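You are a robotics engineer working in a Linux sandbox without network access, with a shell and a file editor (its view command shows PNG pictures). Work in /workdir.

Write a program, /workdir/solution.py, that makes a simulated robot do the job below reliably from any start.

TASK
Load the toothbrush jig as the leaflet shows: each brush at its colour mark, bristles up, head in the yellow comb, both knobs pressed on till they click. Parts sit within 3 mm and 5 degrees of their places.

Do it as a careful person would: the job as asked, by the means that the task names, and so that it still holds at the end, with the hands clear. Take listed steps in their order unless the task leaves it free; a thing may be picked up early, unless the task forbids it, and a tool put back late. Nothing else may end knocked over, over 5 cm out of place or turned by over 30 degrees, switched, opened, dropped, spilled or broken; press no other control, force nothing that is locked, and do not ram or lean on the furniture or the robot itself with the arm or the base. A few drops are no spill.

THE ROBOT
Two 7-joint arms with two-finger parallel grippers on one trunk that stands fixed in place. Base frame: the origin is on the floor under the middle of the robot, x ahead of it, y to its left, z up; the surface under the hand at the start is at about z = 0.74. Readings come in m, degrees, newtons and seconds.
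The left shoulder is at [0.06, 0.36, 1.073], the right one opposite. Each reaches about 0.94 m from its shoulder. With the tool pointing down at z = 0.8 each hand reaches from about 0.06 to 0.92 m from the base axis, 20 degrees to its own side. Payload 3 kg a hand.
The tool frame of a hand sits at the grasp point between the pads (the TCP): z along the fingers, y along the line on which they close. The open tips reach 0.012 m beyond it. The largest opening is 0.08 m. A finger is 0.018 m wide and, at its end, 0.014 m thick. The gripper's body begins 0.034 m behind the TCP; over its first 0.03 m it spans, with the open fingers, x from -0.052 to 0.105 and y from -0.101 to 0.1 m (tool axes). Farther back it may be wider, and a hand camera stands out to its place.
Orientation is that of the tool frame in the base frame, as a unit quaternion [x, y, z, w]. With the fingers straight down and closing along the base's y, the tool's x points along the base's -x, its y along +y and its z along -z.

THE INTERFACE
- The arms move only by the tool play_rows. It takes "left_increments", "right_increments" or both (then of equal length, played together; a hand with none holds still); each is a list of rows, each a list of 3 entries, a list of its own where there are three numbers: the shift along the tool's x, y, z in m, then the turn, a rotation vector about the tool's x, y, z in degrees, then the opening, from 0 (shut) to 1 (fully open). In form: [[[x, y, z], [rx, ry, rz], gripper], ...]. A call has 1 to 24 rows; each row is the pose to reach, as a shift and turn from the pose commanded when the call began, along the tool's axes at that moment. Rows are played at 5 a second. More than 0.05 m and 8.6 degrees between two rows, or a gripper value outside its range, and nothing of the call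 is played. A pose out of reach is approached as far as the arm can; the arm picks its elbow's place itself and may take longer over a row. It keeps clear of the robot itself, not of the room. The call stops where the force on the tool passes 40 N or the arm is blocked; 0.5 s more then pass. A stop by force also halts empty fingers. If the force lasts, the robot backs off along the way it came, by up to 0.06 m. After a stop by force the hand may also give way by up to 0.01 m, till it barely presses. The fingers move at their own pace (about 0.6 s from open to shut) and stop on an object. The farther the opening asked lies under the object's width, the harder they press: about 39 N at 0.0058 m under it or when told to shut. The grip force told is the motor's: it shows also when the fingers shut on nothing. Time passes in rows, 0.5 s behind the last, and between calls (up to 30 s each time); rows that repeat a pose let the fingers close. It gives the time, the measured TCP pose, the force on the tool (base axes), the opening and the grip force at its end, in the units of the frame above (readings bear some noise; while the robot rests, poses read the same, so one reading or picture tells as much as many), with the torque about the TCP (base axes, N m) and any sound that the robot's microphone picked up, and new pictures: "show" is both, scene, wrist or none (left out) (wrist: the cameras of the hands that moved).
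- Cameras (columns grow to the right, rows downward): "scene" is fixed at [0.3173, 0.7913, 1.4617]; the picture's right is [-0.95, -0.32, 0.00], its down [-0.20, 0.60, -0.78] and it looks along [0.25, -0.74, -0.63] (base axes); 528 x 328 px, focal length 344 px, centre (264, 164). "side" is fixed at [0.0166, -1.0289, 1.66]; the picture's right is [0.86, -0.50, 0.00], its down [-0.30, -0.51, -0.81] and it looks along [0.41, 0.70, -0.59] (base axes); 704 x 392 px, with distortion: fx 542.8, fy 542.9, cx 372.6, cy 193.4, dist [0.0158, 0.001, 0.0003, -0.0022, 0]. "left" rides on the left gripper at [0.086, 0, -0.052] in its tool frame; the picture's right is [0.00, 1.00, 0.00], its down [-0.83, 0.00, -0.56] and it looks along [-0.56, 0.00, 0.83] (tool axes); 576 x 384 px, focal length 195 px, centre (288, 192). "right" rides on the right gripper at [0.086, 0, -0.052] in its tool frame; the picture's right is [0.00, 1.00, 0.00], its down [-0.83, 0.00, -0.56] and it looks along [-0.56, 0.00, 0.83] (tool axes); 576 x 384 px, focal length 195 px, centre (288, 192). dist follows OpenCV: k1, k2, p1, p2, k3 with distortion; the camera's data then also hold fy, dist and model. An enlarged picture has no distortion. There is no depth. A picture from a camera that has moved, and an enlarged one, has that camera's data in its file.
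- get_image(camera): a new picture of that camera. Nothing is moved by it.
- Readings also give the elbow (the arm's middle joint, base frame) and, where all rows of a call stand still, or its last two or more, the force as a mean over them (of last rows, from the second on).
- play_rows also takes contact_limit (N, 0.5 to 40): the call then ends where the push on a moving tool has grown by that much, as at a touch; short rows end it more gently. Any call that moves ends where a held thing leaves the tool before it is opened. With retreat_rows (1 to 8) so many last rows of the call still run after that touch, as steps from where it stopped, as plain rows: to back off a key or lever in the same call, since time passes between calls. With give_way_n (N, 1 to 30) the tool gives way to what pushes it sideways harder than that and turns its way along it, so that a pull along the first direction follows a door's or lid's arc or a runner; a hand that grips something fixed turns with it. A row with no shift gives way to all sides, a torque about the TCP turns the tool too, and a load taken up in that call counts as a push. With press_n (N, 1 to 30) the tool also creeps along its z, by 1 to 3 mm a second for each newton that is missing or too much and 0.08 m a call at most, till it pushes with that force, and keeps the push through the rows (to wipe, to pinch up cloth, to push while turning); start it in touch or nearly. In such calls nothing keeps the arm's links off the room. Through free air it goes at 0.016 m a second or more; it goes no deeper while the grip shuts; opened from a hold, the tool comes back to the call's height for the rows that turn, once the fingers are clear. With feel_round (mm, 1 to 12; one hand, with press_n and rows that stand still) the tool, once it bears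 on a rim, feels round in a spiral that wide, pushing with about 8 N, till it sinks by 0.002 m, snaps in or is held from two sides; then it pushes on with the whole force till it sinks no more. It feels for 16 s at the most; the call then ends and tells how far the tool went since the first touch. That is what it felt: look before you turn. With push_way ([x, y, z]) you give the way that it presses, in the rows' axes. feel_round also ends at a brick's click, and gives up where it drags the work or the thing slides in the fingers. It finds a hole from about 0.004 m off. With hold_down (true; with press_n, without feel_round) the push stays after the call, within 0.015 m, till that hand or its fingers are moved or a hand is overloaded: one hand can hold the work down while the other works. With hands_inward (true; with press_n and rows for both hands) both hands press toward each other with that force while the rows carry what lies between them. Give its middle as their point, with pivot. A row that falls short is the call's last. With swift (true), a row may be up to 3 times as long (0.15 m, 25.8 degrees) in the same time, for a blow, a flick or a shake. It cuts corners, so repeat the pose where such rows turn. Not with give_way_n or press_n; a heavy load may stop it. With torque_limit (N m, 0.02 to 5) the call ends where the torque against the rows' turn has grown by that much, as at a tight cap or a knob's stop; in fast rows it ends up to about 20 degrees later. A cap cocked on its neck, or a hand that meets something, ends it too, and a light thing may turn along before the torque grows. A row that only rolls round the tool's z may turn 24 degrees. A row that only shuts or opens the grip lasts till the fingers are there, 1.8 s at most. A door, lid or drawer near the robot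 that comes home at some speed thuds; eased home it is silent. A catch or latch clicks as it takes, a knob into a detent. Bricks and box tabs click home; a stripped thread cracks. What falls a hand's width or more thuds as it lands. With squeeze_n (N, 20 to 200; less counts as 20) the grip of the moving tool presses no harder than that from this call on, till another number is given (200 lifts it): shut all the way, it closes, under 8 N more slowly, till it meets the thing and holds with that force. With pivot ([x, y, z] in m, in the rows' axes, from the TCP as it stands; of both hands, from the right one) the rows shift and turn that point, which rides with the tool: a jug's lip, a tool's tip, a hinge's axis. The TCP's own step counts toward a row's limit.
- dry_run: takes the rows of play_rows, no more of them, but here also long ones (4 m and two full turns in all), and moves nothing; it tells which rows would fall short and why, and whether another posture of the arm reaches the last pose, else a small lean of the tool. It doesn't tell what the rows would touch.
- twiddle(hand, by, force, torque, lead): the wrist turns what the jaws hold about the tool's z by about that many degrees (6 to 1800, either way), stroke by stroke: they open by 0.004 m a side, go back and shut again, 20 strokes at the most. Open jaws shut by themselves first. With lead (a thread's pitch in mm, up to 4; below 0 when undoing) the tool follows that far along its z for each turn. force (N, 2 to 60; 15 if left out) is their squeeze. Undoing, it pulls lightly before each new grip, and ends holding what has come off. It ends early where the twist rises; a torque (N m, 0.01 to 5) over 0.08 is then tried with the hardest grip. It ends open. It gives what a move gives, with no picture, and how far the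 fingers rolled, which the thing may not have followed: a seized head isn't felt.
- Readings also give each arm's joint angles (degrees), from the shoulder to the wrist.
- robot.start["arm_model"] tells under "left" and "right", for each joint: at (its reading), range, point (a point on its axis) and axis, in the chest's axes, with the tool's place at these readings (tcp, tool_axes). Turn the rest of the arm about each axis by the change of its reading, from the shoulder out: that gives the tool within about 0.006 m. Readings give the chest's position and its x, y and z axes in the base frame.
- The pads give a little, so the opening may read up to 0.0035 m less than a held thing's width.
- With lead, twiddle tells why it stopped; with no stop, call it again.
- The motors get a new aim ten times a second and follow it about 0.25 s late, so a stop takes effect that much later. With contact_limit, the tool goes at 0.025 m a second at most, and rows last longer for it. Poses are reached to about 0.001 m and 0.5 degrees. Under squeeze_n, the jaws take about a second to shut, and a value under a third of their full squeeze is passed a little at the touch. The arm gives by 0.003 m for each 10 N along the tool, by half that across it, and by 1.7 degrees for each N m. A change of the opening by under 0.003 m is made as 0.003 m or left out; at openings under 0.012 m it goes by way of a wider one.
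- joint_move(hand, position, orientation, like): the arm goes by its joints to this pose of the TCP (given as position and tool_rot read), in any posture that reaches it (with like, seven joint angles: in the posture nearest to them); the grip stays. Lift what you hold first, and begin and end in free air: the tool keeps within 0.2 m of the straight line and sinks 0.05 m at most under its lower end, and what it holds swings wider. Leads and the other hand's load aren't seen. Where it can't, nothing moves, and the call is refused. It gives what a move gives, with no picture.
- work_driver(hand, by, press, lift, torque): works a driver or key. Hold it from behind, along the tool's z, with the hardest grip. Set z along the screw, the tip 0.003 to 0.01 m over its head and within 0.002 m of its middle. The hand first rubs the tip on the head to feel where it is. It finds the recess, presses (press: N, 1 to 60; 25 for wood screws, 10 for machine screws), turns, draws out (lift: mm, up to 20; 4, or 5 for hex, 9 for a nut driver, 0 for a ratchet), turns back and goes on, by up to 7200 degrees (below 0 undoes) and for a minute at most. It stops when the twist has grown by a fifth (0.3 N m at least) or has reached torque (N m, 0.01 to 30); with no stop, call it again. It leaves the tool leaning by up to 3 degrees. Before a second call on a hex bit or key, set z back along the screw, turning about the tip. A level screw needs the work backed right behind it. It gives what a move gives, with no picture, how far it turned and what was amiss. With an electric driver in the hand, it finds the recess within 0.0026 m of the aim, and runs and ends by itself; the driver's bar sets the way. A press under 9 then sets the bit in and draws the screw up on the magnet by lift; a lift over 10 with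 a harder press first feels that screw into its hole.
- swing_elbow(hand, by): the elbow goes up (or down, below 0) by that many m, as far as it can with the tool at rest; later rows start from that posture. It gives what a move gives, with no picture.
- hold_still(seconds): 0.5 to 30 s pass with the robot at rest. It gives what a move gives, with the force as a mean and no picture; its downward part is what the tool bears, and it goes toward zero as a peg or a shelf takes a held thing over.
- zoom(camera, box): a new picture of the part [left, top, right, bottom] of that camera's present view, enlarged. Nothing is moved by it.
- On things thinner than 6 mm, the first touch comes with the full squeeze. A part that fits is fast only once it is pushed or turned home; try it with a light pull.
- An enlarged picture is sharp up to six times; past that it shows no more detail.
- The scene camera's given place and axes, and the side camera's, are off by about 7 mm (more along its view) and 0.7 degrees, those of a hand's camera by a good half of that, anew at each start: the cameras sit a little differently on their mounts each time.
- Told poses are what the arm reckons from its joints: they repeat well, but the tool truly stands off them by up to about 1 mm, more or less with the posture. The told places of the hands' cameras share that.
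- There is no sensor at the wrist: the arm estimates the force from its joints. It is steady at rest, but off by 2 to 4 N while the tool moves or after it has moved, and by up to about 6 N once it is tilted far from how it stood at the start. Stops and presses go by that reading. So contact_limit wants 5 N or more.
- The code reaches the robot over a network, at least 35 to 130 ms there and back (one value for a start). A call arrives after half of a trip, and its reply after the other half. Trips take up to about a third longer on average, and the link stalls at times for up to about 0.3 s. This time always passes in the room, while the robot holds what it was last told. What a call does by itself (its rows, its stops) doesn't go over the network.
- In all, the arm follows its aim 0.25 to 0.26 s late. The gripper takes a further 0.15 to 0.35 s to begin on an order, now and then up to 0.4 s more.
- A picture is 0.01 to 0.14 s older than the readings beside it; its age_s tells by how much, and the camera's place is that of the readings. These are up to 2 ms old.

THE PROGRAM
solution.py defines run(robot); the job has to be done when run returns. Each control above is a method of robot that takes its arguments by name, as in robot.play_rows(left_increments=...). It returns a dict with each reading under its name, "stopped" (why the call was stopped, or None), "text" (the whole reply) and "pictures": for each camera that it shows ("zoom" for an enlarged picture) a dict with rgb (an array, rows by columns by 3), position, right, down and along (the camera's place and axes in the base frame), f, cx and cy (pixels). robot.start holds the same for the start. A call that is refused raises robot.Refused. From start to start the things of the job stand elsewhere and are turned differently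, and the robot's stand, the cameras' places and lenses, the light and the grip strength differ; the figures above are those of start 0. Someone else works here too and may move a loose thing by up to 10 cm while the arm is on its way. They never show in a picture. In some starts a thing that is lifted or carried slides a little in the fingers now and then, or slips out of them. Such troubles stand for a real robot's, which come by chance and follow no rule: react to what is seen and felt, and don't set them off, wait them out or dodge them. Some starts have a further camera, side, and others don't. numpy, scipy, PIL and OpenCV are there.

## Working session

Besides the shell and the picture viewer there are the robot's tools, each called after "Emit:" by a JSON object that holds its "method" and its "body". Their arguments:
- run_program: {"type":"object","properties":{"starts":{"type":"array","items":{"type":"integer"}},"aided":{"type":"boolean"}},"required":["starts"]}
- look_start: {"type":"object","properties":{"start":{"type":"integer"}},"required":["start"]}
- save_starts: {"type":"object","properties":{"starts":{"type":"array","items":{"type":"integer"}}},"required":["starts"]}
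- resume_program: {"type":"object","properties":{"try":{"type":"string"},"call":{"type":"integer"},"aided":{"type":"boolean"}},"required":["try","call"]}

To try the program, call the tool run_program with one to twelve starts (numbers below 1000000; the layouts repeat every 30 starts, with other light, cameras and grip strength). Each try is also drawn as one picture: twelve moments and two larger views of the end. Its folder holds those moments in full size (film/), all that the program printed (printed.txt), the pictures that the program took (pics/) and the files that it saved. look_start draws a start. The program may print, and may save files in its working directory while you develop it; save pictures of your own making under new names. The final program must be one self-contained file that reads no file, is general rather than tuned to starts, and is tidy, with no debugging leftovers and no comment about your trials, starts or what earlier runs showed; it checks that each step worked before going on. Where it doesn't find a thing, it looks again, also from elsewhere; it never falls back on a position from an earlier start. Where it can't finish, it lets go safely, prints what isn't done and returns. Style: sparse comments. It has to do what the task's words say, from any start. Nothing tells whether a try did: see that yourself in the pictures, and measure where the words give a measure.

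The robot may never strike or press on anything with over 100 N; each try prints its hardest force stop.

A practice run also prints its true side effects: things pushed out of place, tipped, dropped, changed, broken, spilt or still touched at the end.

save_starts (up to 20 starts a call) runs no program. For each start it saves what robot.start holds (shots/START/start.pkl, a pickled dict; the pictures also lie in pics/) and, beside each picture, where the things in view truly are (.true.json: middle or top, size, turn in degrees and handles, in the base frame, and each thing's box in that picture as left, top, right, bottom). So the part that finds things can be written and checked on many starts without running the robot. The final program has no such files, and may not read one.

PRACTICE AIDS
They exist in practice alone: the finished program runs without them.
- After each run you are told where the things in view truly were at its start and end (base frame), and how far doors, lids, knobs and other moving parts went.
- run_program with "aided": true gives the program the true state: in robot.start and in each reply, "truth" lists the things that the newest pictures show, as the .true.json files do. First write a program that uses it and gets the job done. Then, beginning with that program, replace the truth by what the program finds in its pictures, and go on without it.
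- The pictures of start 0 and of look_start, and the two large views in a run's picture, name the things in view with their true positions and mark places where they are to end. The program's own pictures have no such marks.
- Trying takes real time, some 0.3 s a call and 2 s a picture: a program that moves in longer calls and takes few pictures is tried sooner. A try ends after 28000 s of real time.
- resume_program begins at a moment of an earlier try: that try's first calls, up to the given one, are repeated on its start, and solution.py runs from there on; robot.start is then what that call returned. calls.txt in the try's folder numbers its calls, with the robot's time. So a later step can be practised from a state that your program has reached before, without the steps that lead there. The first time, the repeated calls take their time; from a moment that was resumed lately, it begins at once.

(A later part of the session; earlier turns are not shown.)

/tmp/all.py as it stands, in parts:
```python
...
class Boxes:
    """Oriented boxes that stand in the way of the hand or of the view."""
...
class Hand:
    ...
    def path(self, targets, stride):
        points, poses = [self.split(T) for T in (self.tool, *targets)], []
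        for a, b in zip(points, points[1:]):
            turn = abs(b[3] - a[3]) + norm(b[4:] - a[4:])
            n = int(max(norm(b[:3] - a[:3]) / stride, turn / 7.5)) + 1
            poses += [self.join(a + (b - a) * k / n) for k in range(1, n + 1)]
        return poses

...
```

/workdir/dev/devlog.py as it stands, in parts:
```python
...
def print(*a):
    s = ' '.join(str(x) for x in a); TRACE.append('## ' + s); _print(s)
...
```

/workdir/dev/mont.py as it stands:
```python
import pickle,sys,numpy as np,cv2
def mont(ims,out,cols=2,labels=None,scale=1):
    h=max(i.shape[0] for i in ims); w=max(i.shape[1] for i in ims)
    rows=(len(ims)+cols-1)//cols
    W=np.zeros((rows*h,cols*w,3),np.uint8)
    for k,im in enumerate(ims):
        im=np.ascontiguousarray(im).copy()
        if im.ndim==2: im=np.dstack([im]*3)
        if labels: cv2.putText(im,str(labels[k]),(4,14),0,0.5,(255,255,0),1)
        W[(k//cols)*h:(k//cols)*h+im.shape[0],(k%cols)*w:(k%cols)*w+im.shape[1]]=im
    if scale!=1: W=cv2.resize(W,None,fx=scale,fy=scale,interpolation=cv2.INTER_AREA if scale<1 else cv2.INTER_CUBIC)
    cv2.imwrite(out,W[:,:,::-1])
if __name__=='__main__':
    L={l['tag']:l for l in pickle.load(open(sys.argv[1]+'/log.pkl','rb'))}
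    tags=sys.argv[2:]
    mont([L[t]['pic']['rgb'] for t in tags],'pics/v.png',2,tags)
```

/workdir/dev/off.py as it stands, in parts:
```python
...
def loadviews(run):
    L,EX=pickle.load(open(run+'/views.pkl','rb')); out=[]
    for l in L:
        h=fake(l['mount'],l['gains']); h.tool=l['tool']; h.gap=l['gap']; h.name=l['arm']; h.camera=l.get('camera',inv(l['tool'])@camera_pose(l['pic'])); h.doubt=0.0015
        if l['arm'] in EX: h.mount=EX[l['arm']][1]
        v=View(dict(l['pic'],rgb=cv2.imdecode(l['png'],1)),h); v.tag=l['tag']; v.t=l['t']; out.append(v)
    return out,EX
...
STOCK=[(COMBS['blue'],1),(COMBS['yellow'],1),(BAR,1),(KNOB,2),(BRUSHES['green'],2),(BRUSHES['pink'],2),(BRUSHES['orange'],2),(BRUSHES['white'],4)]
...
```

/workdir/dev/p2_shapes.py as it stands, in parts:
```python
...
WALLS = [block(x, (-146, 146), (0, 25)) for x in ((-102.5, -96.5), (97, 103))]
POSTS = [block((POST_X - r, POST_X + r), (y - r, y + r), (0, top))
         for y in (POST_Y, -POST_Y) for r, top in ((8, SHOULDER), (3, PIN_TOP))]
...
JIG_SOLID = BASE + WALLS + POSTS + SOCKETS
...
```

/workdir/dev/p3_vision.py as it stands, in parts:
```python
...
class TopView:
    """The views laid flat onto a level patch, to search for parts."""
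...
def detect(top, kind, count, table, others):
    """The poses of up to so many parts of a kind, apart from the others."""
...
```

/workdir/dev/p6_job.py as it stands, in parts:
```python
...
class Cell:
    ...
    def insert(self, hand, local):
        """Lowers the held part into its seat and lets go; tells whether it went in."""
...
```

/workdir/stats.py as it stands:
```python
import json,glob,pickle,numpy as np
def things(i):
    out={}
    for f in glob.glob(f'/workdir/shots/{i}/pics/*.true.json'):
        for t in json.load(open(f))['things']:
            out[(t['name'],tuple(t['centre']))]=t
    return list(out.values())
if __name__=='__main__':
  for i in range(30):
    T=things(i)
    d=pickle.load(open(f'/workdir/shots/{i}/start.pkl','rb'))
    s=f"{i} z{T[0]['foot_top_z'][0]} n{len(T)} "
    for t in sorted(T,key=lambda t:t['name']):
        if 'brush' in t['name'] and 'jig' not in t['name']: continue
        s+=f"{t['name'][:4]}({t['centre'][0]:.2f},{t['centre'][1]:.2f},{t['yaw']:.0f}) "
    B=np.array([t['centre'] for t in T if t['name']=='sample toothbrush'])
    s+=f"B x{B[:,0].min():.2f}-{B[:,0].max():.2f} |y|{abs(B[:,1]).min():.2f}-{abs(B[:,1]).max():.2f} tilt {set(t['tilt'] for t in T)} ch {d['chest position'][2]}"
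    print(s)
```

Emit:
{"method": "run_program", "body": {"starts": [18,22,1,21,24,25,28,15]}}

```text
start 18: the program ran to its end; ended at 780 s after 449 calls; force stops 1, the hardest at 40 N; side effects: none; picture: runs/029_start18/film.png
truly, at the start (base frame, m): handle comb middle [0.436, -0.014, 0.753], turned -78.0 degrees; neck comb middle [0.877, -0.013, 0.753], turned -87.0 degrees; sample toothbrush middle [0.48, 0.24, 0.749], turned 146.0 degrees; sample toothbrush middle [0.382, -0.375, 0.749], turned -37.0 degrees; sample toothbrush middle [0.674, 0.37, 0.749], turned -85.0 degrees; sample toothbrush middle [0.502, -0.384, 0.749], turned 90.0 degrees; sample toothbrush middle [0.892, 0.25, 0.749], turned 36.0 degrees; sample toothbrush middle [0.734, -0.336, 0.749], turned 87.0 degrees; sample toothbrush middle [0.622, 0.249, 0.749], turned 90.0 degrees; sample toothbrush middle [0.831, -0.379, 0.749], turned -60.0 degrees; sample toothbrush middle [0.662, -0.377, 0.749], turned -95.0 degrees; sample toothbrush middle [0.776, 0.312, 0.749], turned -98.0 degrees; keeper bar middle [0.799, -0.079, 0.745], turned -90.0 degrees; push knob middle [0.552, 0.083, 0.749], turned 28.0 degrees; push knob middle [0.637, -0.254, 0.749], turned -2.0 degrees
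truly, at the end (base frame, m): handle comb middle [0.635, -0.049, 0.763], turned -90.0 degrees; neck comb middle [0.732, -0.049, 0.763], turned -90.0 degrees; sample toothbrush middle [0.684, 0.081, 0.775], turned 0.0 degrees; sample toothbrush middle [0.683, 0.052, 0.775], turned 0.0 degrees; sample toothbrush middle [0.684, 0.023, 0.775], turned 0.0 degrees; sample toothbrush middle [0.684, -0.093, 0.775], turned 0.0 degrees; sample toothbrush middle [0.683, -0.006, 0.775], turned 0.0 degrees; sample toothbrush middle [0.684, -0.064, 0.775], turned 0.0 degrees; sample toothbrush middle [0.684, -0.035, 0.775], turned 0.0 degrees; sample toothbrush middle [0.683, -0.122, 0.775], turned 0.0 degrees; sample toothbrush middle [0.684, -0.18, 0.775], turned 0.0 degrees; sample toothbrush middle [0.683, -0.151, 0.775], turned 0.0 degrees; keeper bar middle [0.689, -0.049, 0.784], turned -90.0 degrees; push knob middle [0.689, 0.116, 0.799], turned 27.0 degrees; push knob middle [0.689, -0.216, 0.799], turned -2.0 degrees
Looking again: the white brush slipped out of the fingers.
The jig is loaded.
real 1370 cpu 128

start 22: the simulator could not run this start; take another

start 1: the program ran to its end; ended at 700 s after 382 calls; force stops 0; side effects: none; picture: runs/029_start1/film.png
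truly, at the start (base frame, m): handle comb middle [0.409, 0.085, 0.753], turned 104.0 degrees; neck comb middle [0.807, 0.157, 0.753], turned -94.0 degrees; sample toothbrush middle [0.531, 0.609, 0.749], turned -105.0 degrees; sample toothbrush middle [0.407, -0.179, 0.749], turned 67.0 degrees; sample toothbrush middle [0.656, 0.453, 0.749], turned 94.0 degrees; sample toothbrush middle [0.532, -0.146, 0.749], turned 60.0 degrees; sample toothbrush middle [0.839, 0.434, 0.749], turned -108.0 degrees; sample toothbrush middle [0.776, -0.177, 0.749], turned 88.0 degrees; sample toothbrush middle [0.498, 0.393, 0.749], turned 104.0 degrees; sample toothbrush middle [0.83, -0.181, 0.749], turned 95.0 degrees; sample toothbrush middle [0.684, -0.199, 0.749], turned 103.0 degrees; sample toothbrush middle [0.738, 0.539, 0.749], turned -81.0 degrees; keeper bar middle [0.879, -0.061, 0.745], turned -90.0 degrees; push knob middle [0.605, 0.345, 0.749], turned -117.0 degrees; push knob middle [0.499, 0.055, 0.749], turned 142.0 degrees
truly, at the end (base frame, m): handle comb middle [0.635, 0.151, 0.763], turned 90.0 degrees; neck comb middle [0.732, 0.151, 0.763], turned -90.0 degrees; sample toothbrush middle [0.683, 0.282, 0.775], turned 0.0 degrees; sample toothbrush middle [0.684, 0.252, 0.775], turned -1.0 degrees; sample toothbrush middle [0.684, 0.224, 0.775], turned 0.0 degrees; sample toothbrush middle [0.683, 0.137, 0.775], turned 0.0 degrees; sample toothbrush middle [0.683, 0.195, 0.775], turned 0.0 degrees; sample toothbrush middle [0.684, 0.108, 0.775], turned 0.0 degrees; sample toothbrush middle [0.683, 0.166, 0.775], turned 0.0 degrees; sample toothbrush middle [0.683, 0.078, 0.775], turned 0.0 degrees; sample toothbrush middle [0.683, 0.02, 0.775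], turned 0.0 degrees; sample toothbrush middle [0.684, 0.049, 0.775], turned 0.0 degrees; keeper bar middle [0.689, 0.15, 0.784], turned -90.0 degrees; push knob middle [0.689, 0.316, 0.799], turned -114.0 degrees; push knob middle [0.689, -0.016, 0.799], turned 144.0 degrees
Looking again: the orange brush is not where it was.
The jig is loaded.
real 1333 cpu 118

start 21: the program ran to its end; ended at 771 s after 434 calls; force stops 0; side effects: none; picture: runs/029_start21/film.png
truly, at the start (base frame, m): handle comb middle [0.441, 0.145, 0.753], turned 85.0 degrees; neck comb middle [0.834, 0.204, 0.753], turned -86.0 degrees; sample toothbrush middle [0.49, 0.455, 0.749], turned 92.0 degrees; sample toothbrush middle [0.419, -0.248, 0.749], turned -65.0 degrees; sample toothbrush middle [0.68, 0.472, 0.749], turned 94.0 degrees; sample toothbrush middle [0.552, -0.099, 0.749], turned -90.0 degrees; sample toothbrush middle [0.808, 0.503, 0.749], turned 75.0 degrees; sample toothbrush middle [0.73, -0.156, 0.749], turned -91.0 degrees; sample toothbrush middle [0.581, 0.455, 0.749], turned 93.0 degrees; sample toothbrush middle [0.798, -0.115, 0.749], turned 87.0 degrees; sample toothbrush middle [0.591, -0.166, 0.749], turned 90.0 degrees; sample toothbrush middle [0.74, 0.442, 0.749], turned 86.0 degrees; keeper bar middle [0.885, 0.085, 0.745], turned -90.0 degrees; push knob middle [0.506, 0.264, 0.749], turned 163.0 degrees; push knob middle [0.514, -0.064, 0.749], turned 168.0 degrees
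truly, at the end (base frame, m): handle comb middle [0.635, 0.151, 0.763], turned 90.0 degrees; neck comb middle [0.732, 0.15, 0.763], turned -90.0 degrees; sample toothbrush middle [0.684, 0.281, 0.775], turned 0.0 degrees; sample toothbrush middle [0.683, 0.252, 0.775], turned 0.0 degrees; sample toothbrush middle [0.683, 0.223, 0.775], turned 0.0 degrees; sample toothbrush middle [0.684, 0.136, 0.775], turned -1.0 degrees; sample toothbrush middle [0.683, 0.194, 0.775], turned 0.0 degrees; sample toothbrush middle [0.684, 0.107, 0.775], turned 0.0 degrees; sample toothbrush middle [0.683, 0.165, 0.775], turned 0.0 degrees; sample toothbrush middle [0.683, 0.078, 0.775], turned 0.0 degrees; sample toothbrush middle [0.683, 0.02, 0.775], turned 0.0 degrees; sample toothbrush middle [0.683, 0.049, 0.775], turned 0.0 degrees; keeper bar middle [0.689, 0.15, 0.784], turned -90.0 degrees; push knob middle [0.689, 0.316, 0.799], turned 161.0 degrees; push knob middle [0.689, -0.016, 0.799], turned 168.0 degrees
Looking again: the white brush slipped out of the fingers.
The jig is loaded.
real 1397 cpu 132

start 24: the program ran to its end; ended at 1086 s after 479 calls; force stops 0; side effects: none; picture: runs/029_start24/film.png
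truly, at the start (base frame, m): handle comb middle [0.533, 0.061, 0.753], turned -92.0 degrees; neck comb middle [0.81, 0.02, 0.753], turned -92.0 degrees; sample toothbrush middle [0.346, 0.395, 0.749], turned -82.0 degrees; sample toothbrush middle [0.524, -0.275, 0.749], turned 88.0 degrees; sample toothbrush middle [0.682, 0.427, 0.749], turned 85.0 degrees; sample toothbrush middle [0.597, -0.321, 0.749], turned 92.0 degrees; sample toothbrush middle [0.945, 0.402, 0.749], turned -130.0 degrees; sample toothbrush middle [0.725, -0.313, 0.749], turned 87.0 degrees; sample toothbrush middle [0.599, 0.321, 0.749], turned 66.0 degrees; sample toothbrush middle [0.815, -0.265, 0.749], turned 113.0 degrees; sample toothbrush middle [0.656, -0.288, 0.749], turned -86.0 degrees; sample toothbrush middle [0.826, 0.356, 0.749], turned -80.0 degrees; keeper bar middle [0.877, 0.05, 0.745], turned -90.0 degrees; push knob middle [0.489, 0.228, 0.749], turned 115.0 degrees; push knob middle [0.397, -0.038, 0.749], turned 112.0 degrees
truly, at the end (base frame, m): handle comb middle [0.635, 0.051, 0.763], turned -90.0 degrees; neck comb middle [0.732, 0.051, 0.763], turned -90.0 degrees; sample toothbrush middle [0.683, 0.181, 0.775], turned 0.0 degrees; sample toothbrush middle [0.684, 0.152, 0.775], turned 0.0 degrees; sample toothbrush middle [0.683, 0.123, 0.775], turned 0.0 degrees; sample toothbrush middle [0.684, 0.036, 0.775], turned 0.0 degrees; sample toothbrush middle [0.934, 0.419, 0.746], turned -129.0 degrees; sample toothbrush middle [0.683, 0.065, 0.775], turned 0.0 degrees; sample toothbrush middle [0.683, 0.094, 0.775], turned 0.0 degrees; sample toothbrush middle [0.815, -0.265, 0.749], turned 113.0 degrees; sample toothbrush middle [0.656, -0.288, 0.749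], turned -86.0 degrees; sample toothbrush middle [0.826, 0.356, 0.749], turned -80.0 degrees; keeper bar middle [0.877, 0.05, 0.745], turned -90.0 degrees; push knob middle [0.489, 0.228, 0.749], turned 115.0 degrees; push knob middle [0.397, -0.038, 0.749], turned 112.0 degrees
Giving up: the white brush could not be seated. Not loaded: white brush, pink brush, orange brush, orange brush, red bar, brass knob, brass knob.
real 1531 cpu 156

start 25: the simulator could not run this start; take another

start 28: the simulator could not run this start; take another

start 15: the simulator could not run this start; take another
```

```bash
cd /workdir/dev; ls ../runs | tail -10; ls ../runs/029_start22 2>/dev/null; grep -E '^##|recognise|examine|inspect|handover|tilt|drag|relay' ../runs/029_start24/trace.txt | cut -c1-220
```

```text
028_start6
028_start9
029_start1
029_start15
029_start18
029_start21
029_start22
029_start24
029_start25
029_start28
pics
printed.txt
solution.py
#  relay yellow comb right -132 0 0 0.026 [500.0, 10.08, 740.64, 90.0, -0.0, 0.0]
#  drag white brush left [930.9, 386.8, 766.64, 1.76, -38.0, -180.0] [-0.0368, 0.0983, 0.0]
#  recognise [(1, 0.92, [740.0, -130.0, -0.0, 0.0]), (1, 0.86, [740.0, -130.0, -0.0, -2.0]), (3, 0.77, [740.0, -130.0, -0.0, 0.0]), (2, 0.59, [740.0, -129.0, -0.0, 0.0]), (0, 0.53, [740.0, -129.0, -0.0, 0.0])]
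#  examine white brush [0.0, -0.0, 90.0] 0.9192 [941.26, 419.4, 740.21, -129.55, -0.0, 0.0]
#  drag white brush left [929.79, 404.04, 769.16, 2.89, -32.0, -180.0] [-0.0122, -0.0087, 0.0]
#  recognise [(1, 0.91, [740.0, -130.0, -0.0, 0.0]), (1, 0.83, [739.0, -129.0, 1.0, -2.0]), (3, 0.77, [740.0, -130.0, -0.0, 0.0]), (2, 0.59, [740.0, -129.0, -0.0, 0.0]), (0, 0.53, [740.0, -129.0, -0.0, 0.0])]
#  examine white brush [0.0, -0.0, 90.0] 0.9062 [939.06, 416.63, 740.21, -129.68, -0.0, 0.0]
#  drag white brush left [927.57, 401.3, 769.16, 2.72, -32.0, -180.0] [-0.0096, -0.0115, -0.0]
#  recognise [(1, 0.91, [740.0, -130.0, -0.0, 0.0]), (1, 0.83, [740.0, -130.0, 0.0, -2.0]), (3, 0.79, [740.0, -131.0, -0.0, 0.0]), (2, 0.58, [740.0, -129.0, -0.0, 0.0]), (0, 0.54, [740.0, -129.0, -0.0, 0.0])]
#  examine white brush [0.0, -0.0, 90.0] 0.9105 [937.76, 414.07, 740.21, -129.78, -0.0, 0.0]
#  drag white brush left [926.23, 398.76, 769.16, 2.56, -32.0, -180.0] [-0.0063, -0.0136, -0.0]
#  recognise [(1, 0.9, [740.0, -130.0, -0.0, 0.0]), (1, 0.84, [740.0, -130.0, -0.0, -2.0]), (3, 0.79, [740.0, -130.0, -0.0, 0.0]), (2, 0.6, [740.0, -129.0, -0.0, 0.0]), (0, 0.54, [740.0, -129.0, -0.0, 0.0])]
#  examine white brush [0.0, -0.0, 90.0] 0.9025 [935.24, 408.2, 740.21, -129.55, -0.0, 0.0]
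#  drag white brush left [923.78, 392.83, 769.16, 2.17, -32.0, -180.0] [0.0062, 0.0136, 0.0]
#  recognise [(1, 0.92, [740.0, -130.0, -0.0, 0.0]), (1, 0.86, [740.0, -130.0, -0.0, -2.0]), (3, 0.8, [740.0, -131.0, -0.0, 0.0]), (2, 0.61, [740.0, -129.0, -0.0, 0.0]), (0, 0.54, [740.0, -129.0, -0.0, 0.0])]
#  examine white brush [0.0, -0.0, 90.0] 0.9243 [939.57, 413.22, 740.21, -129.68, -0.0, 0.0]
#  drag white brush left [928.07, 397.89, 769.16, 2.49, -32.0, -180.0] [-0.0096, -0.0115, -0.0]
#  recognise [(1, 0.91, [740.0, -130.0, -0.0, 0.0]), (1, 0.85, [740.0, -130.0, 0.0, -1.0]), (3, 0.78, [740.0, -130.0, -0.0, 0.0]), (2, 0.6, [740.0, -129.0, -0.0, 0.0]), (0, 0.55, [740.0, -129.0, -0.0, 0.0])]
#  examine white brush [0.0, -0.0, 90.0] 0.9131 [939.14, 412.44, 740.21, -129.61, -0.0, 0.0]
#  drag white brush left [927.66, 397.08, 769.16, 2.44, -32.0, -180.0] [-0.0096, -0.0116, -0.0]
#  recognise [(1, 0.93, [740.0, -130.0, -0.0, 0.0]), (1, 0.84, [740.0, -130.0, -0.0, -1.0]), (3, 0.78, [740.0, -131.0, -0.0, 0.0]), (2, 0.62, [740.0, -129.0, -0.0, 0.0]), (0, 0.54, [740.0, -129.0, -0.0, 0.0])]
#  examine white brush [0.0, -0.0, 90.0] 0.9303 [937.5, 409.42, 740.21, -129.61, -0.0, 0.0]
#  drag white brush left [937.21, 409.4, 769.21, 3.22, -38.0, -180.0] [-0.0062, -0.0136, -0.0]
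#  recognise [(1, 0.91, [740.0, -130.0, -0.0, 0.0]), (1, 0.83, [740.0, -130.0, -0.0, -3.0]), (3, 0.8, [740.0, -130.0, -0.0, 0.0]), (2, 0.58, [740.0, -129.0, -0.0, 0.0]), (0, 0.54, [740.0, -129.0, -0.0, 0.0])]
#  examine white brush [0.0, -0.0, 90.0] 0.9114 [934.96, 403.21, 740.21, -129.59, -0.0, 0.0]
#  drag white brush left [923.49, 387.84, 769.16, 1.84, -32.0, -180.0] [0.0062, 0.0136, 0.0]
#  recognise [(1, 0.94, [740.0, -130.0, -0.0, 0.0]), (1, 0.87, [740.0, -130.0, -0.0, 4.0]), (3, 0.69, [740.0, -131.0, -0.0, 0.0]), (2, 0.58, [740.0, -129.0, -0.0, 0.0]), (2, 0.52, [739.0, -129.0, 0.0, -5.0])]
#  examine white brush [0.0, -0.0, 90.0] 0.9446 [940.44, 413.76, 740.21, -129.57, -0.0, 0.0]
#  drag white brush left [928.97, 398.39, 769.16, 2.52, -32.0, -180.0] [-0.0122, -0.0087, 0.0]
#  recognise [(1, 0.94, [740.0, -130.0, -0.0, 0.0]), (1, 0.86, [740.0, -130.0, -0.0, 4.0]), (3, 0.66, [740.0, -131.0, -0.0, 0.0]), (2, 0.59, [740.0, -129.0, -0.0, 0.0]), (2, 0.52, [739.0, -129.0, 0.0, -3.0])]
#  examine white brush [0.0, -0.0, 90.0] 0.9389 [937.88, 411.73, 740.21, -129.61, -0.0, 0.0]
#  drag white brush left [926.4, 396.38, 769.16, 2.4, -32.0, -180.0] [-0.0062, -0.0136, -0.0]
#  recognise [(1, 0.93, [740.0, -129.0, -0.0, 0.0]), (1, 0.86, [740.0, -129.0, 0.0, 5.0]), (3, 0.7, [740.0, -131.0, -0.0, 0.0]), (2, 0.59, [740.0, -129.0, -0.0, 0.0]), (2, 0.55, [739.0, -129.0, 0.0, -4.0])]
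#  examine white brush [0.0, -0.0, 90.0] 0.9338 [935.64, 407.1, 740.21, -129.47, -0.0, 0.0]
#  drag white brush left [924.2, 391.71, 769.16, 2.09, -32.0, -180.0] [0.0062, 0.0137, 0.0]
#  recognise [(1, 0.91, [740.0, -129.0, -0.0, 0.0]), (1, 0.85, [739.0, -130.0, 0.0, 5.0]), (3, 0.67, [740.0, -130.0, -0.0, 0.0]), (2, 0.58, [740.0, -129.0, -0.0, 0.0]), (2, 0.51, [739.0, -129.0, -0.0, -5.0])]
#  examine white brush [0.0, -0.0, 90.0] 0.9128 [940.45, 418.61, 740.21, -129.47, -0.0, 0.0]
#  drag white brush left [929.0, 403.23, 769.16, 2.84, -32.0, -180.0] [-0.0122, -0.0087, 0.0]
#  recognise [(1, 0.93, [740.0, -130.0, -0.0, 0.0]), (1, 0.87, [740.0, -130.0, -0.0, 6.0]), (3, 0.66, [740.0, -131.0, -0.0, 0.0]), (2, 0.58, [740.0, -129.0, -0.0, 0.0]), (2, 0.53, [739.0, -129.0, -0.0, -3.0])]
#  examine white brush [0.0, -0.0, 90.0] 0.9287 [937.76, 416.65, 740.21, -129.58, -0.0, 0.0]
#  drag white brush left [926.29, 401.29, 769.16, 2.72, -32.0, -180.0] [-0.0096, -0.0116, -0.0]
#  recognise [(1, 0.95, [740.0, -130.0, -0.0, 0.0]), (1, 0.87, [740.0, -130.0, -0.0, 5.0]), (3, 0.7, [740.0, -131.0, -0.0, 0.0]), (2, 0.59, [740.0, -129.0, -0.0, 0.0]), (2, 0.53, [739.0, -129.0, -0.0, -4.0])]
#  examine white brush [0.0, -0.0, 90.0] 0.9481 [935.56, 413.07, 740.21, -129.71, -0.0, 0.0]
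#  drag white brush left [935.26, 413.06, 769.21, 3.46, -38.0, -180.0] [-0.0063, -0.0136, -0.0]
#  recognise [(1, 0.92, [740.0, -130.0, -0.0, 0.0]), (1, 0.86, [740.0, -130.0, 0.0, 6.0]), (3, 0.64, [740.0, -131.0, -0.0, 0.0]), (2, 0.6, [740.0, -129.0, -0.0, 0.0]), (2, 0.5, [739.0, -129.0, 0.0, 1.0])]
#  examine white brush [0.0, -0.0, 90.0] 0.9185 [931.25, 405.37, 740.21, -129.69, -0.0, 0.0]
#  drag white brush left [930.96, 405.36, 769.21, 2.97, -38.0, -180.0] [0.0063, 0.0136, 0.0]
#  recognise [(1, 0.94, [740.0, -130.0, -0.0, 0.0]), (1, 0.86, [740.0, -130.0, -0.0, 4.0]), (3, 0.7, [740.0, -131.0, -0.0, 0.0]), (2, 0.57, [740.0, -129.0, -0.0, 0.0]), (2, 0.52, [740.0, -129.0, 0.0, -2.0])]
#  examine white brush [0.0, -0.0, 90.0] 0.9394 [935.17, 411.4, 740.21, -129.71, -0.0, 0.0]
#  drag white brush left [923.67, 396.07, 769.16, 2.38, -32.0, -180.0] [0.0063, 0.0136, 0.0]
#  recognise [(1, 0.93, [740.0, -130.0, -0.0, 0.0]), (1, 0.86, [740.0, -130.0, -0.0, 6.0]), (3, 0.67, [740.0, -131.0, -0.0, 0.0]), (2, 0.57, [740.0, -129.0, -0.0, 0.0]), (2, 0.51, [739.0, -129.0, -0.0, -3.0])]
#  examine white brush [0.0, -0.0, 90.0] 0.9282 [939.36, 419.76, 740.21, -129.7, -0.0, 0.0]
#  drag white brush left [927.85, 404.43, 769.16, 2.92, -32.0, -180.0] [-0.0122, -0.0087, 0.0]
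#  recognise [(1, 0.94, [740.0, -130.0, -0.0, 0.0]), (1, 0.87, [740.0, -130.0, -0.0, 6.0]), (3, 0.68, [740.0, -131.0, -0.0, 0.0]), (2, 0.57, [740.0, -129.0, -0.0, 0.0]), (2, 0.49, [740.0, 47.0, -0.0, 0.0])]
#  examine white brush [0.0, -0.0, 90.0] 0.9415 [935.95, 416.94, 740.21, -129.9, -0.0, 0.0]
## Giving up: the white brush could not be seated. Not loaded: white brush, pink brush, orange brush, orange brush, red bar, brass knob, brass knob.
```

```bash
cd /workdir/dev; for s in 22 25 28 15; do echo == $s; cat ../runs/029_start$s/printed.txt | head -5; ls ../runs/029_start$s/pics | wc -l; done; n=$(grep -n 'drag white' ../runs/029_start24/trace.txt | head -1 | cut -d: -f1); sed -n "$n,$((n+16))p" ../runs/029_start24/trace.txt | cut -c1-260; n=$(grep -n 'drag white' ../runs/029_start24/trace.txt | sed -n 2p | cut -d: -f1); sed -n "$n,$((n+12))p" ../runs/029_start24/trace.txt | cut -c1-260
```

```text
== 22
54
== 25
54
== 28
54
== 15
54
#  drag white brush left [930.9, 386.8, 766.64, 1.76, -38.0, -180.0] [-0.0368, 0.0983, 0.0]
330.4 r [620.8, -610.6, 952.2] [0.0, -0.1, 0.0] gap 45.2 grip 0.0 F [0.0, -0.8, -1.3] M [0.29, 0.14, 0.0] q [-13, 19, -12, 112, 5, 50, -27] v52 
334.6 l [780.9, 495.1, 884.7] [-92.1, 0.7, -19.8] gap 40.1 grip 0.0 F [-0.7, -1.4, 1.2] M [0.04, -0.02, 0.02] q [-14, 38, 3, 99, 3, 24, -106] v52 
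338.6 l [930.2, 386.3, 821.3] [-178.3, 1.3, -38.0] gap 40.1 grip 0.1 F [-0.4, -1.2, 2.3] M [-0.02, 0.06, 0.05] q [-10, 70, 12, 59, -25, 14, -166] v52 
#  sight white brush 0.94 [944.11, 402.81, 740.21, -129.43, -0.0, 0.0] [-0.55, -0.21, 0.0, 0.06, -0.0, 0.0]
340.4 l [930.7, 387.4, 774.0] [-178.4, 1.1, -38.1] gap 0.0 grip 29.3 F [-0.8, -1.9, 2.2] M [-0.14, 0.08, 0.12] q [-9, 78, 12, 52, -26, 14, -166] v53 
341.9 l [931.0, 386.9, 765.1] [-177.9, 1.7, -37.5] gap 0.0 grip 29.8 F [-0.3, -1.6, 2.7] M [-0.09, 0.01, 0.07] q [-9, 80, 11, 50, -25, 15, -166] v53 stopped in row 2 (left hand): the force on the tool changed by as much as was asked; the commanded pose now lie
346.2 l [894.5, 484.7, 755.0] [-177.9, 1.7, -37.8] gap 0.0 grip 30.2 F [-0.4, -2.6, 3.2] M [0.05, 0.11, 0.02] q [-20, 74, 15, 63, -28, 7, -172] v53 
347.6 l [894.4, 485.4, 809.4] [-177.9, 1.7, -37.9] gap 49.5 grip 0.1 F [-0.8, -1.9, 2.1] M [-0.01, -0.05, 0.05] q [-22, 66, 16, 70, -29, 9, -171] v53 
351.9 l [863.1, 484.1, 888.2] [-85.7, 0.8, -18.1] gap 79.6 grip 0.0 F [0.1, -1.1, 1.8] M [0.02, 0.1, -0.02] q [-12, 52, 4, 72, -1, 38, -95] v53 
355.9 l [833.2, 484.6, 959.5] [-0.3, 0.0, 0.3] gap 79.6 grip 0.1 F [-0.5, 0.3, 2.0] M [-0.08, 0.06, 0.02] q [-3, 55, -13, 52, 11, 75, -13] v53 
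357.1 l [833.2, 483.0, 960.7] [0.1, 0.1, -0.5] gap 79.6 grip 0.1 F [0.6, 0.0, 1.8] M [-0.09, -0.01, -0.09] q [-2, 54, -13, 53, 11, 74, -13] v53 
#  rummage [(1.43, [941.0, 419.32, 748.64, 48.0]), (1.28, [925.0, 431.32, 775.64, 50.0]), (0.79, [915.0, 435.32, 748.64, 70.0]), (0.73, [819.0, 331.32, 748.64, 24.0]), (0.71, [899.0, 447.32, 775.64, 72.0]), (0.7, [935.0, 319.32, 775.64, 140.0])]
363.5 l [848.5, 413.0, 878.5] [-132.1, 0.0, 0.3] gap 79.6 grip 0.0 F [0.4, 0.3, 2.3] M [-0.13, 0.12, 0.02] q [-8, 61, 8, 51, -8, 68, -133] v54 
367.9 l [848.6, 413.7, 879.0] [-42.2, -0.0, -0.1] gap 79.6 grip 0.2 F [0.2, -0.2, 1.9] M [-0.03, 0.0, 0.07] q [-2, 61, -4, 52, 4, 68, -48] v55 
372.2 l [848.8, 412.8, 877.5] [48.3, 0.2, -0.1] gap 79.6 grip 0.0 F [-1.3, -0.1, 1.5] M [-0.08, -0.09, -0.07] q [6, 62, -19, 51, 18, 69, 38] v56 
#  trace [940.4, 420.39, 748.01, 51.34, -0.35, -0.01]
#  drag white brush left [929.79, 404.04, 769.16, 2.89, -32.0, -180.0] [-0.0122, -0.0087, 0.0]
380.6 l [891.0, 408.3, 850.2] [-67.8, 0.9, -16.4] gap 39.4 grip 0.0 F [-0.6, -0.9, 1.3] M [-0.04, -0.08, -0.03] q [-4, 62, 1, 59, -1, 43, -71] v57 
385.3 l [929.1, 403.7, 824.4] [-177.1, 1.4, -32.0] gap 39.4 grip 0.1 F [-0.4, -2.0, 1.1] M [0.05, -0.13, 0.09] q [-13, 71, 16, 55, -26, 24, -168] v57 
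#  sight white brush 0.82 [941.95, 419.03, 740.21, -129.41, -0.0, 0.0] [-0.16, 0.77, 0.0, 0.14, -0.0, 0.0]
387.0 l [930.4, 403.9, 776.4] [-177.1, 1.6, -31.6] gap 0.0 grip 30.4 F [0.5, -0.5, 1.6] M [-0.07, -0.05, -0.14] q [-11, 79, 16, 46, -26, 25, -169] v58 
388.4 l [930.5, 403.8, 766.7] [-176.8, 2.3, -32.0] gap 0.0 grip 30.6 F [1.0, -1.0, 4.9] M [-0.09, 0.11, -0.09] q [-10, 81, 15, 44, -26, 25, -168] v58 
389.8 l [918.1, 394.9, 765.2] [-176.8, 2.3, -31.9] gap 0.0 grip 30.2 F [0.3, -1.4, 2.6] M [-0.07, -0.03, 0.0] q [-11, 76, 13, 54, -28, 20, -164] v58 
391.1 l [918.0, 395.3, 820.6] [-176.8, 2.3, -32.2] gap 49.9 grip 0.0 F [-0.8, -0.3, 2.9] M [-0.21, 0.01, -0.12] q [-12, 68, 14, 61, -28, 21, -164] v58 
395.5 l [877.7, 402.3, 896.2] [-82.2, 0.6, -14.9] gap 79.7 grip 0.1 F [0.2, -0.5, 1.9] M [-0.03, 0.0, -0.2] q [-5, 55, 3, 64, -3, 46, -84] v58 
399.2 l [844.7, 407.2, 960.2] [0.0, 0.3, 0.1] gap 79.7 grip 0.1 F [0.0, -1.6, 1.4] M [0.24, -0.02, -0.02] q [1, 55, -10, 50, 8, 75, -6] v58 
#  rummage [(1.48, [938.95, 417.21, 748.64, 48.0]), (1.29, [926.95, 423.21, 775.64, 48.0]), (0.82, [912.95, 433.21, 748.64, 70.0]), (0.81, [814.95, 335.21, 748.64, 20.0]), (0.71, [900.95, 439.21, 775.64, 70.0]), (0.7, [822.95, 301.21, 775.64, 54.0])]
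405.7 l [847.0, 411.3, 878.4] [-131.8, 0.1, 0.0] gap 79.7 grip 0.0 F [0.9, -0.1, 2.1] M [-0.09, 0.08, -0.08] q [-9, 60, 11, 53, -10, 67, -132] v59 
409.9 l [846.8, 411.7, 878.2] [-42.1, -0.4, 0.0] gap 79.7 grip 0.1 F [1.4, -0.6, 1.2] M [-0.07, 0.16, -0.14] q [-2, 60, -4, 53, 4, 67, -48] v60 
```

Emit:
{"method": "look_start", "body": {"start": 24}}

```text
time_s: 0.0
left_position: [0.464, 0.2283, 1.0877]
left_tool_rot: [0.0, 1.0, 0.001, -0.001]
left_force: [0.0, 0.0, 0.0]
left_moment: [0.0, 0.0, 0.0]
left_finger_gap: 0.0799
left_grip_force: 0.0
left_joint angles: [8.4, -22.3, 9.0, 139.1, 3.7, 63.0, 15.0]
left_elbow: [0.0139, 0.354, 1.396]
right_position: [0.5349, -0.2495, 1.0458]
right_tool_rot: [0.001, 1.0, 0.0, 0.0]
right_force: [0.0, 0.0, 0.0]
right_moment: [0.0, 0.0, 0.0]
right_finger_gap: 0.0799
right_grip_force: 0.1
right_joint angles: [7.2, -8.6, 5.8, 132.4, 1.0, 56.2, 12.4]
right_elbow: [0.0931, -0.3479, 1.398]
chest position: [0.0001, 0.0001, 1.0729]
chest axes: [[1.0, 0.0, 0.0], [0.0, 1.0, 0.0], [0.0, 0.0, 1.0]]
pictures: runs/030_start24/pics/000_scene.png, runs/030_start24/pics/000_right.png, runs/030_start24/pics/000_left.png, runs/030_start24/pics/000_side.png
```

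```bash
free -m; cat /sys/fs/cgroup/memory.max /sys/fs/cgroup/memory.peak /sys/fs/cgroup/memory.events 2>/dev/null; nproc; dmesg 2>/dev/null | tail -5; cd /workdir/runs; for s in 22 25 28 15; do ls -la --time-style=full-iso 029_start$s/pics | tail -2; done; ls -la --time-style=full-iso 029_start1/pics | sed -n 52,62p; cat ../dev/off.py
```

```text
               total        used        free      shared  buff/cache   available
Mem:            3984         344        3577          13         285        3639
Swap:              0           0           0
2
-rw-r--r-- 1 agent agent    198 1970-01-01 00:00:00.000000000 +0000 054_right.json
-rw-r--r-- 1 agent agent 285400 1970-01-01 00:00:00.000000000 +0000 054_right.png
-rw-r--r-- 1 agent agent    196 1970-01-01 00:00:00.000000000 +0000 054_right.json
-rw-r--r-- 1 agent agent 273895 1970-01-01 00:00:00.000000000 +0000 054_right.png
-rw-r--r-- 1 agent agent    194 1970-01-01 00:00:00.000000000 +0000 056_right.json
-rw-r--r-- 1 agent agent 300775 1970-01-01 00:00:00.000000000 +0000 056_right.png
-rw-r--r-- 1 agent agent    198 1970-01-01 00:00:00.000000000 +0000 054_right.json
-rw-r--r-- 1 agent agent 231298 1970-01-01 00:00:00.000000000 +0000 054_right.png
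-rw-r--r-- 1 agent agent    196 1970-01-01 00:00:00.000000000 +0000 052_right.json
-rw-r--r-- 1 agent agent 287350 1970-01-01 00:00:00.000000000 +0000 052_right.png
-rw-r--r-- 1 agent agent    196 1970-01-01 00:00:00.000000000 +0000 054_right.json
-rw-r--r-- 1 agent agent 282419 1970-01-01 00:00:00.000000000 +0000 054_right.png
-rw-r--r-- 1 agent agent    196 1970-01-01 00:00:00.000000000 +0000 056_right.json
-rw-r--r-- 1 agent agent 269059 1970-01-01 00:00:00.000000000 +0000 056_right.png
-rw-r--r-- 1 agent agent    199 1970-01-01 00:00:00.000000000 +0000 063_left.json
-rw-r--r-- 1 agent agent 267146 1970-01-01 00:00:00.000000000 +0000 063_left.png
-rw-r--r-- 1 agent agent    196 1970-01-01 00:00:00.000000000 +0000 071_left.json
-rw-r--r-- 1 agent agent 287335 1970-01-01 00:00:00.000000000 +0000 071_left.png
-rw-r--r-- 1 agent agent    197 1970-01-01 00:00:00.000000000 +0000 073_left.json
"""offline helpers"""
import sys,glob,pickle,types,time,json
sys.path.insert(0,'/workdir/dev'); sys.path.insert(0,'/workdir')
from mont import mont
src=''.join(open(f).read() for f in sorted(glob.glob('/workdir/dev/p[0-9]*.py')))
exec(compile(src,'/tmp/all.py','exec'),globals()); open('/tmp/all.py','w').write(src)
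np.set_printoptions(precision=3,suppress=True,linewidth=170)
NOTES=[]
def note(*a): NOTES.append(' '.join(str(x) for x in a))
def show(T): return np.round(np.r_[T[:3, 3] * 1000, angles(T)], 1).tolist()
def fake(mount=None,gains=None):
    return types.SimpleNamespace(mount=np.eye(4) if mount is None else mount,gains=np.ones(3,np.float32) if gains is None else gains,doubt=0.004,tool=np.eye(4),gap=0.08)
def mkview(l,hand):
    T=np.eye(4); T[:3,:3]=Rotation.from_quat(l['q']).as_matrix(); T[:3,3]=l['p']
    hand.tool=T; hand.gap=l['gap']; v=View(l['pic'],hand); v.tag=l.get('tag'); return v
def draw(view,outline,T,obstacles=None,reach=0.0012,k=1,im=None):
    if im is None: im=cv2.resize(view.rgb,None,fx=k,fy=k,interpolation=cv2.INTER_CUBIC)
    e=view.edges(T,outline,reach,obstacles); px=view.project(apply(T,e.points))[0]; ok=e.agreeing(T)
    for p,o in zip(px,ok): cv2.circle(im,tuple(np.round(((p+0.5)*k-0.5)*8).astype(int)),6,(0,255,0) if o else (255,0,255),-1,shift=3)
    return im
def loadviews(run):
    L,EX=pickle.load(open(run+'/views.pkl','rb')); out=[]
    for l in L:
        h=fake(l['mount'],l['gains']); h.tool=l['tool']; h.gap=l['gap']; h.name=l['arm']; h.camera=l.get('camera',inv(l['tool'])@camera_pose(l['pic'])); h.doubt=0.0015
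        if l['arm'] in EX: h.mount=EX[l['arm']][1]
        v=View(dict(l['pic'],rgb=cv2.imdecode(l['png'],1)),h); v.tag=l['tag']; v.t=l['t']; out.append(v)
    return out,EX
from stats import things
def truthkind(t):
    return {'handle comb':COMBS['blue'],'neck comb':COMBS['yellow'],'keeper bar':BAR,'push knob':KNOB}.get(t['name'])
STOCK=[(COMBS['blue'],1),(COMBS['yellow'],1),(BAR,1),(KNOB,2),(BRUSHES['green'],2),(BRUSHES['pink'],2),(BRUSHES['orange'],2),(BRUSHES['white'],4)]

KINDS={k.name+(str(n) if n else ''):k for b in [*BRUSHES.values(), *COMBS.values(), BAR, KNOB] for n,k in enumerate(b.stances)}
def unbox(d):
    if d is None: return None
    b=Boxes.__new__(Boxes); b.__dict__.update(d); return b
def fitlist(EX,kind=None):
    return [(i,f) for i,f in enumerate(EX['fits']) if kind is None or kind in f['kind']]
def fitargs(V,f):
    vs=[V[i] for i in f['views']]
    for v,o in zip(vs,f.get('own',[])): v.own=o
    return (KINDS[f['kind']].outline if f['kind'] in KINDS else f.get('outline')),vs,unbox(f['obstacles'])
```

View /workdir/runs/030_start24/pics/000_scene.png

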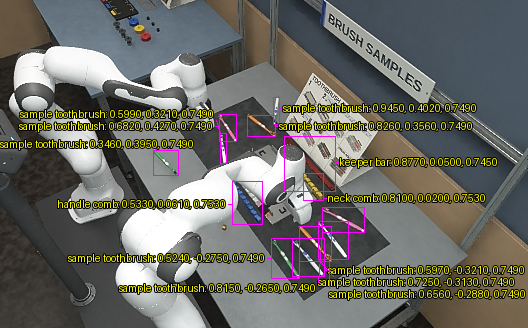

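```bash
cd /workdir/dev; cat tp.py; cat > /tmp/mem.py <<'E'
import resource,sys
sys.path.insert(0,'/workdir/dev')
from off import *
V,EX=loadviews('/workdir/runs/029_start24')
print('loaded',resource.getrusage(resource.RUSAGE_SELF).ru_maxrss/1024)
vs=[v for v in V[:26] if v.f<200 and abs(v.tool[2,3]-1.0)<0.03 or v.f<200 and abs(v.hand.tool[2,3]-0.89)<0.01][:9]
print(len(vs))
jig=EX['left'][0]
t=time.time()
top=TopView(vs[:8],(0.6,jig[1,3]),(0.44,0.72),Boxes([(jig,WALLS+POSTS)]))
for k,n in STOCK: r=detect(top,k,n,0.74,[(jig,JIG_SOLID)]); print(k.name,len(r),resource.getrusage(resource.RUSAGE_SELF).ru_maxrss//1024,round(time.time()-t,1))
print(top.layers.keys())
E
python3 /tmp/mem.py
```

```text
from off import *
import stats
class FR: pass
JY=pickle.load(open('jy.pkl','rb'))
MARKS='green green pink white white white white pink orange orange'.split()
def cell(i):
    r=FR(); r.start=pickle.load(open(f'/workdir/shots/{i}/start.pkl','rb'))
    c=Cell(r); c.jig=pose(0.6835,JY[i],0.75); c.marks=MARKS
    c.fixed=[(c.jig,JIG_SOLID),(pose(0.92,JY[i],0.74)@LEAFLET_LEAN,LEAFLET)]
    c.parts=[Part(truthkind(t) or BRUSHES['green'],pose(*t['centre'][:2],0.74,t['yaw'])) for t in stats.things(i)]
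    return c
def solve(c,p,seat):
    out=''
    for n in range(8):
        pl=plan_direct(c.hands,*c.rooms(p),p,seat)
        if pl: return out+(f'd{pl[0]:.1f}' if pl[0]>2 else '')
        pl=plan_relay(c.hands,*c.rooms(p),p,seat)
        if pl: g=pl[1]; out+=f'R({g.along},p{g.pitch},r{g.roll})'; p.T=pl[2]; continue
        pl=plan_drag(c.hands,c.room(p),p)
        if not pl: return out+f'NONE{show(p.T)[:4]}'
        out+=f'D{norm(pl[2])*1000:.0f}'; p.T=pose(*pl[2]*0.9)@p.T
    return out+'LOOP'
if __name__=='__main__':
  for i in map(int,sys.argv[1:]) if sys.argv[1:] else range(30):
    c=cell(i); t0=time.time(); out=f'{i} jy{JY[i]:.2f} n{len(c.parts)} '
    for k,(kind,local) in enumerate(c.steps()):
        if kind.sort=='brush': kind=BRUSHES['green']
        L=c.loose(kind)
        if not L: continue
        p=max(L,key=lambda p:p.T[0,3]); r=solve(c,p,c.jig@local)
        if r: out+=f'{kind.name[0]}:{r} '
        p.T=c.jig@local; p.seat=local
    print(out,f'{time.time()-t0:.0f}s',flush=True)
loaded 229.03125
9
blue comb 1 376 4.3
yellow comb 1 376 5.7
red bar 1 514 9.7
brass knob 2 576 11.4
green brush 2 643 13.9
pink brush 2 643 15.1
orange brush 2 652 16.3
white brush 4 661 19.0
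dict_keys([0.743, 0.755, 0.742, 0.748, 0.749, 0.747])
```

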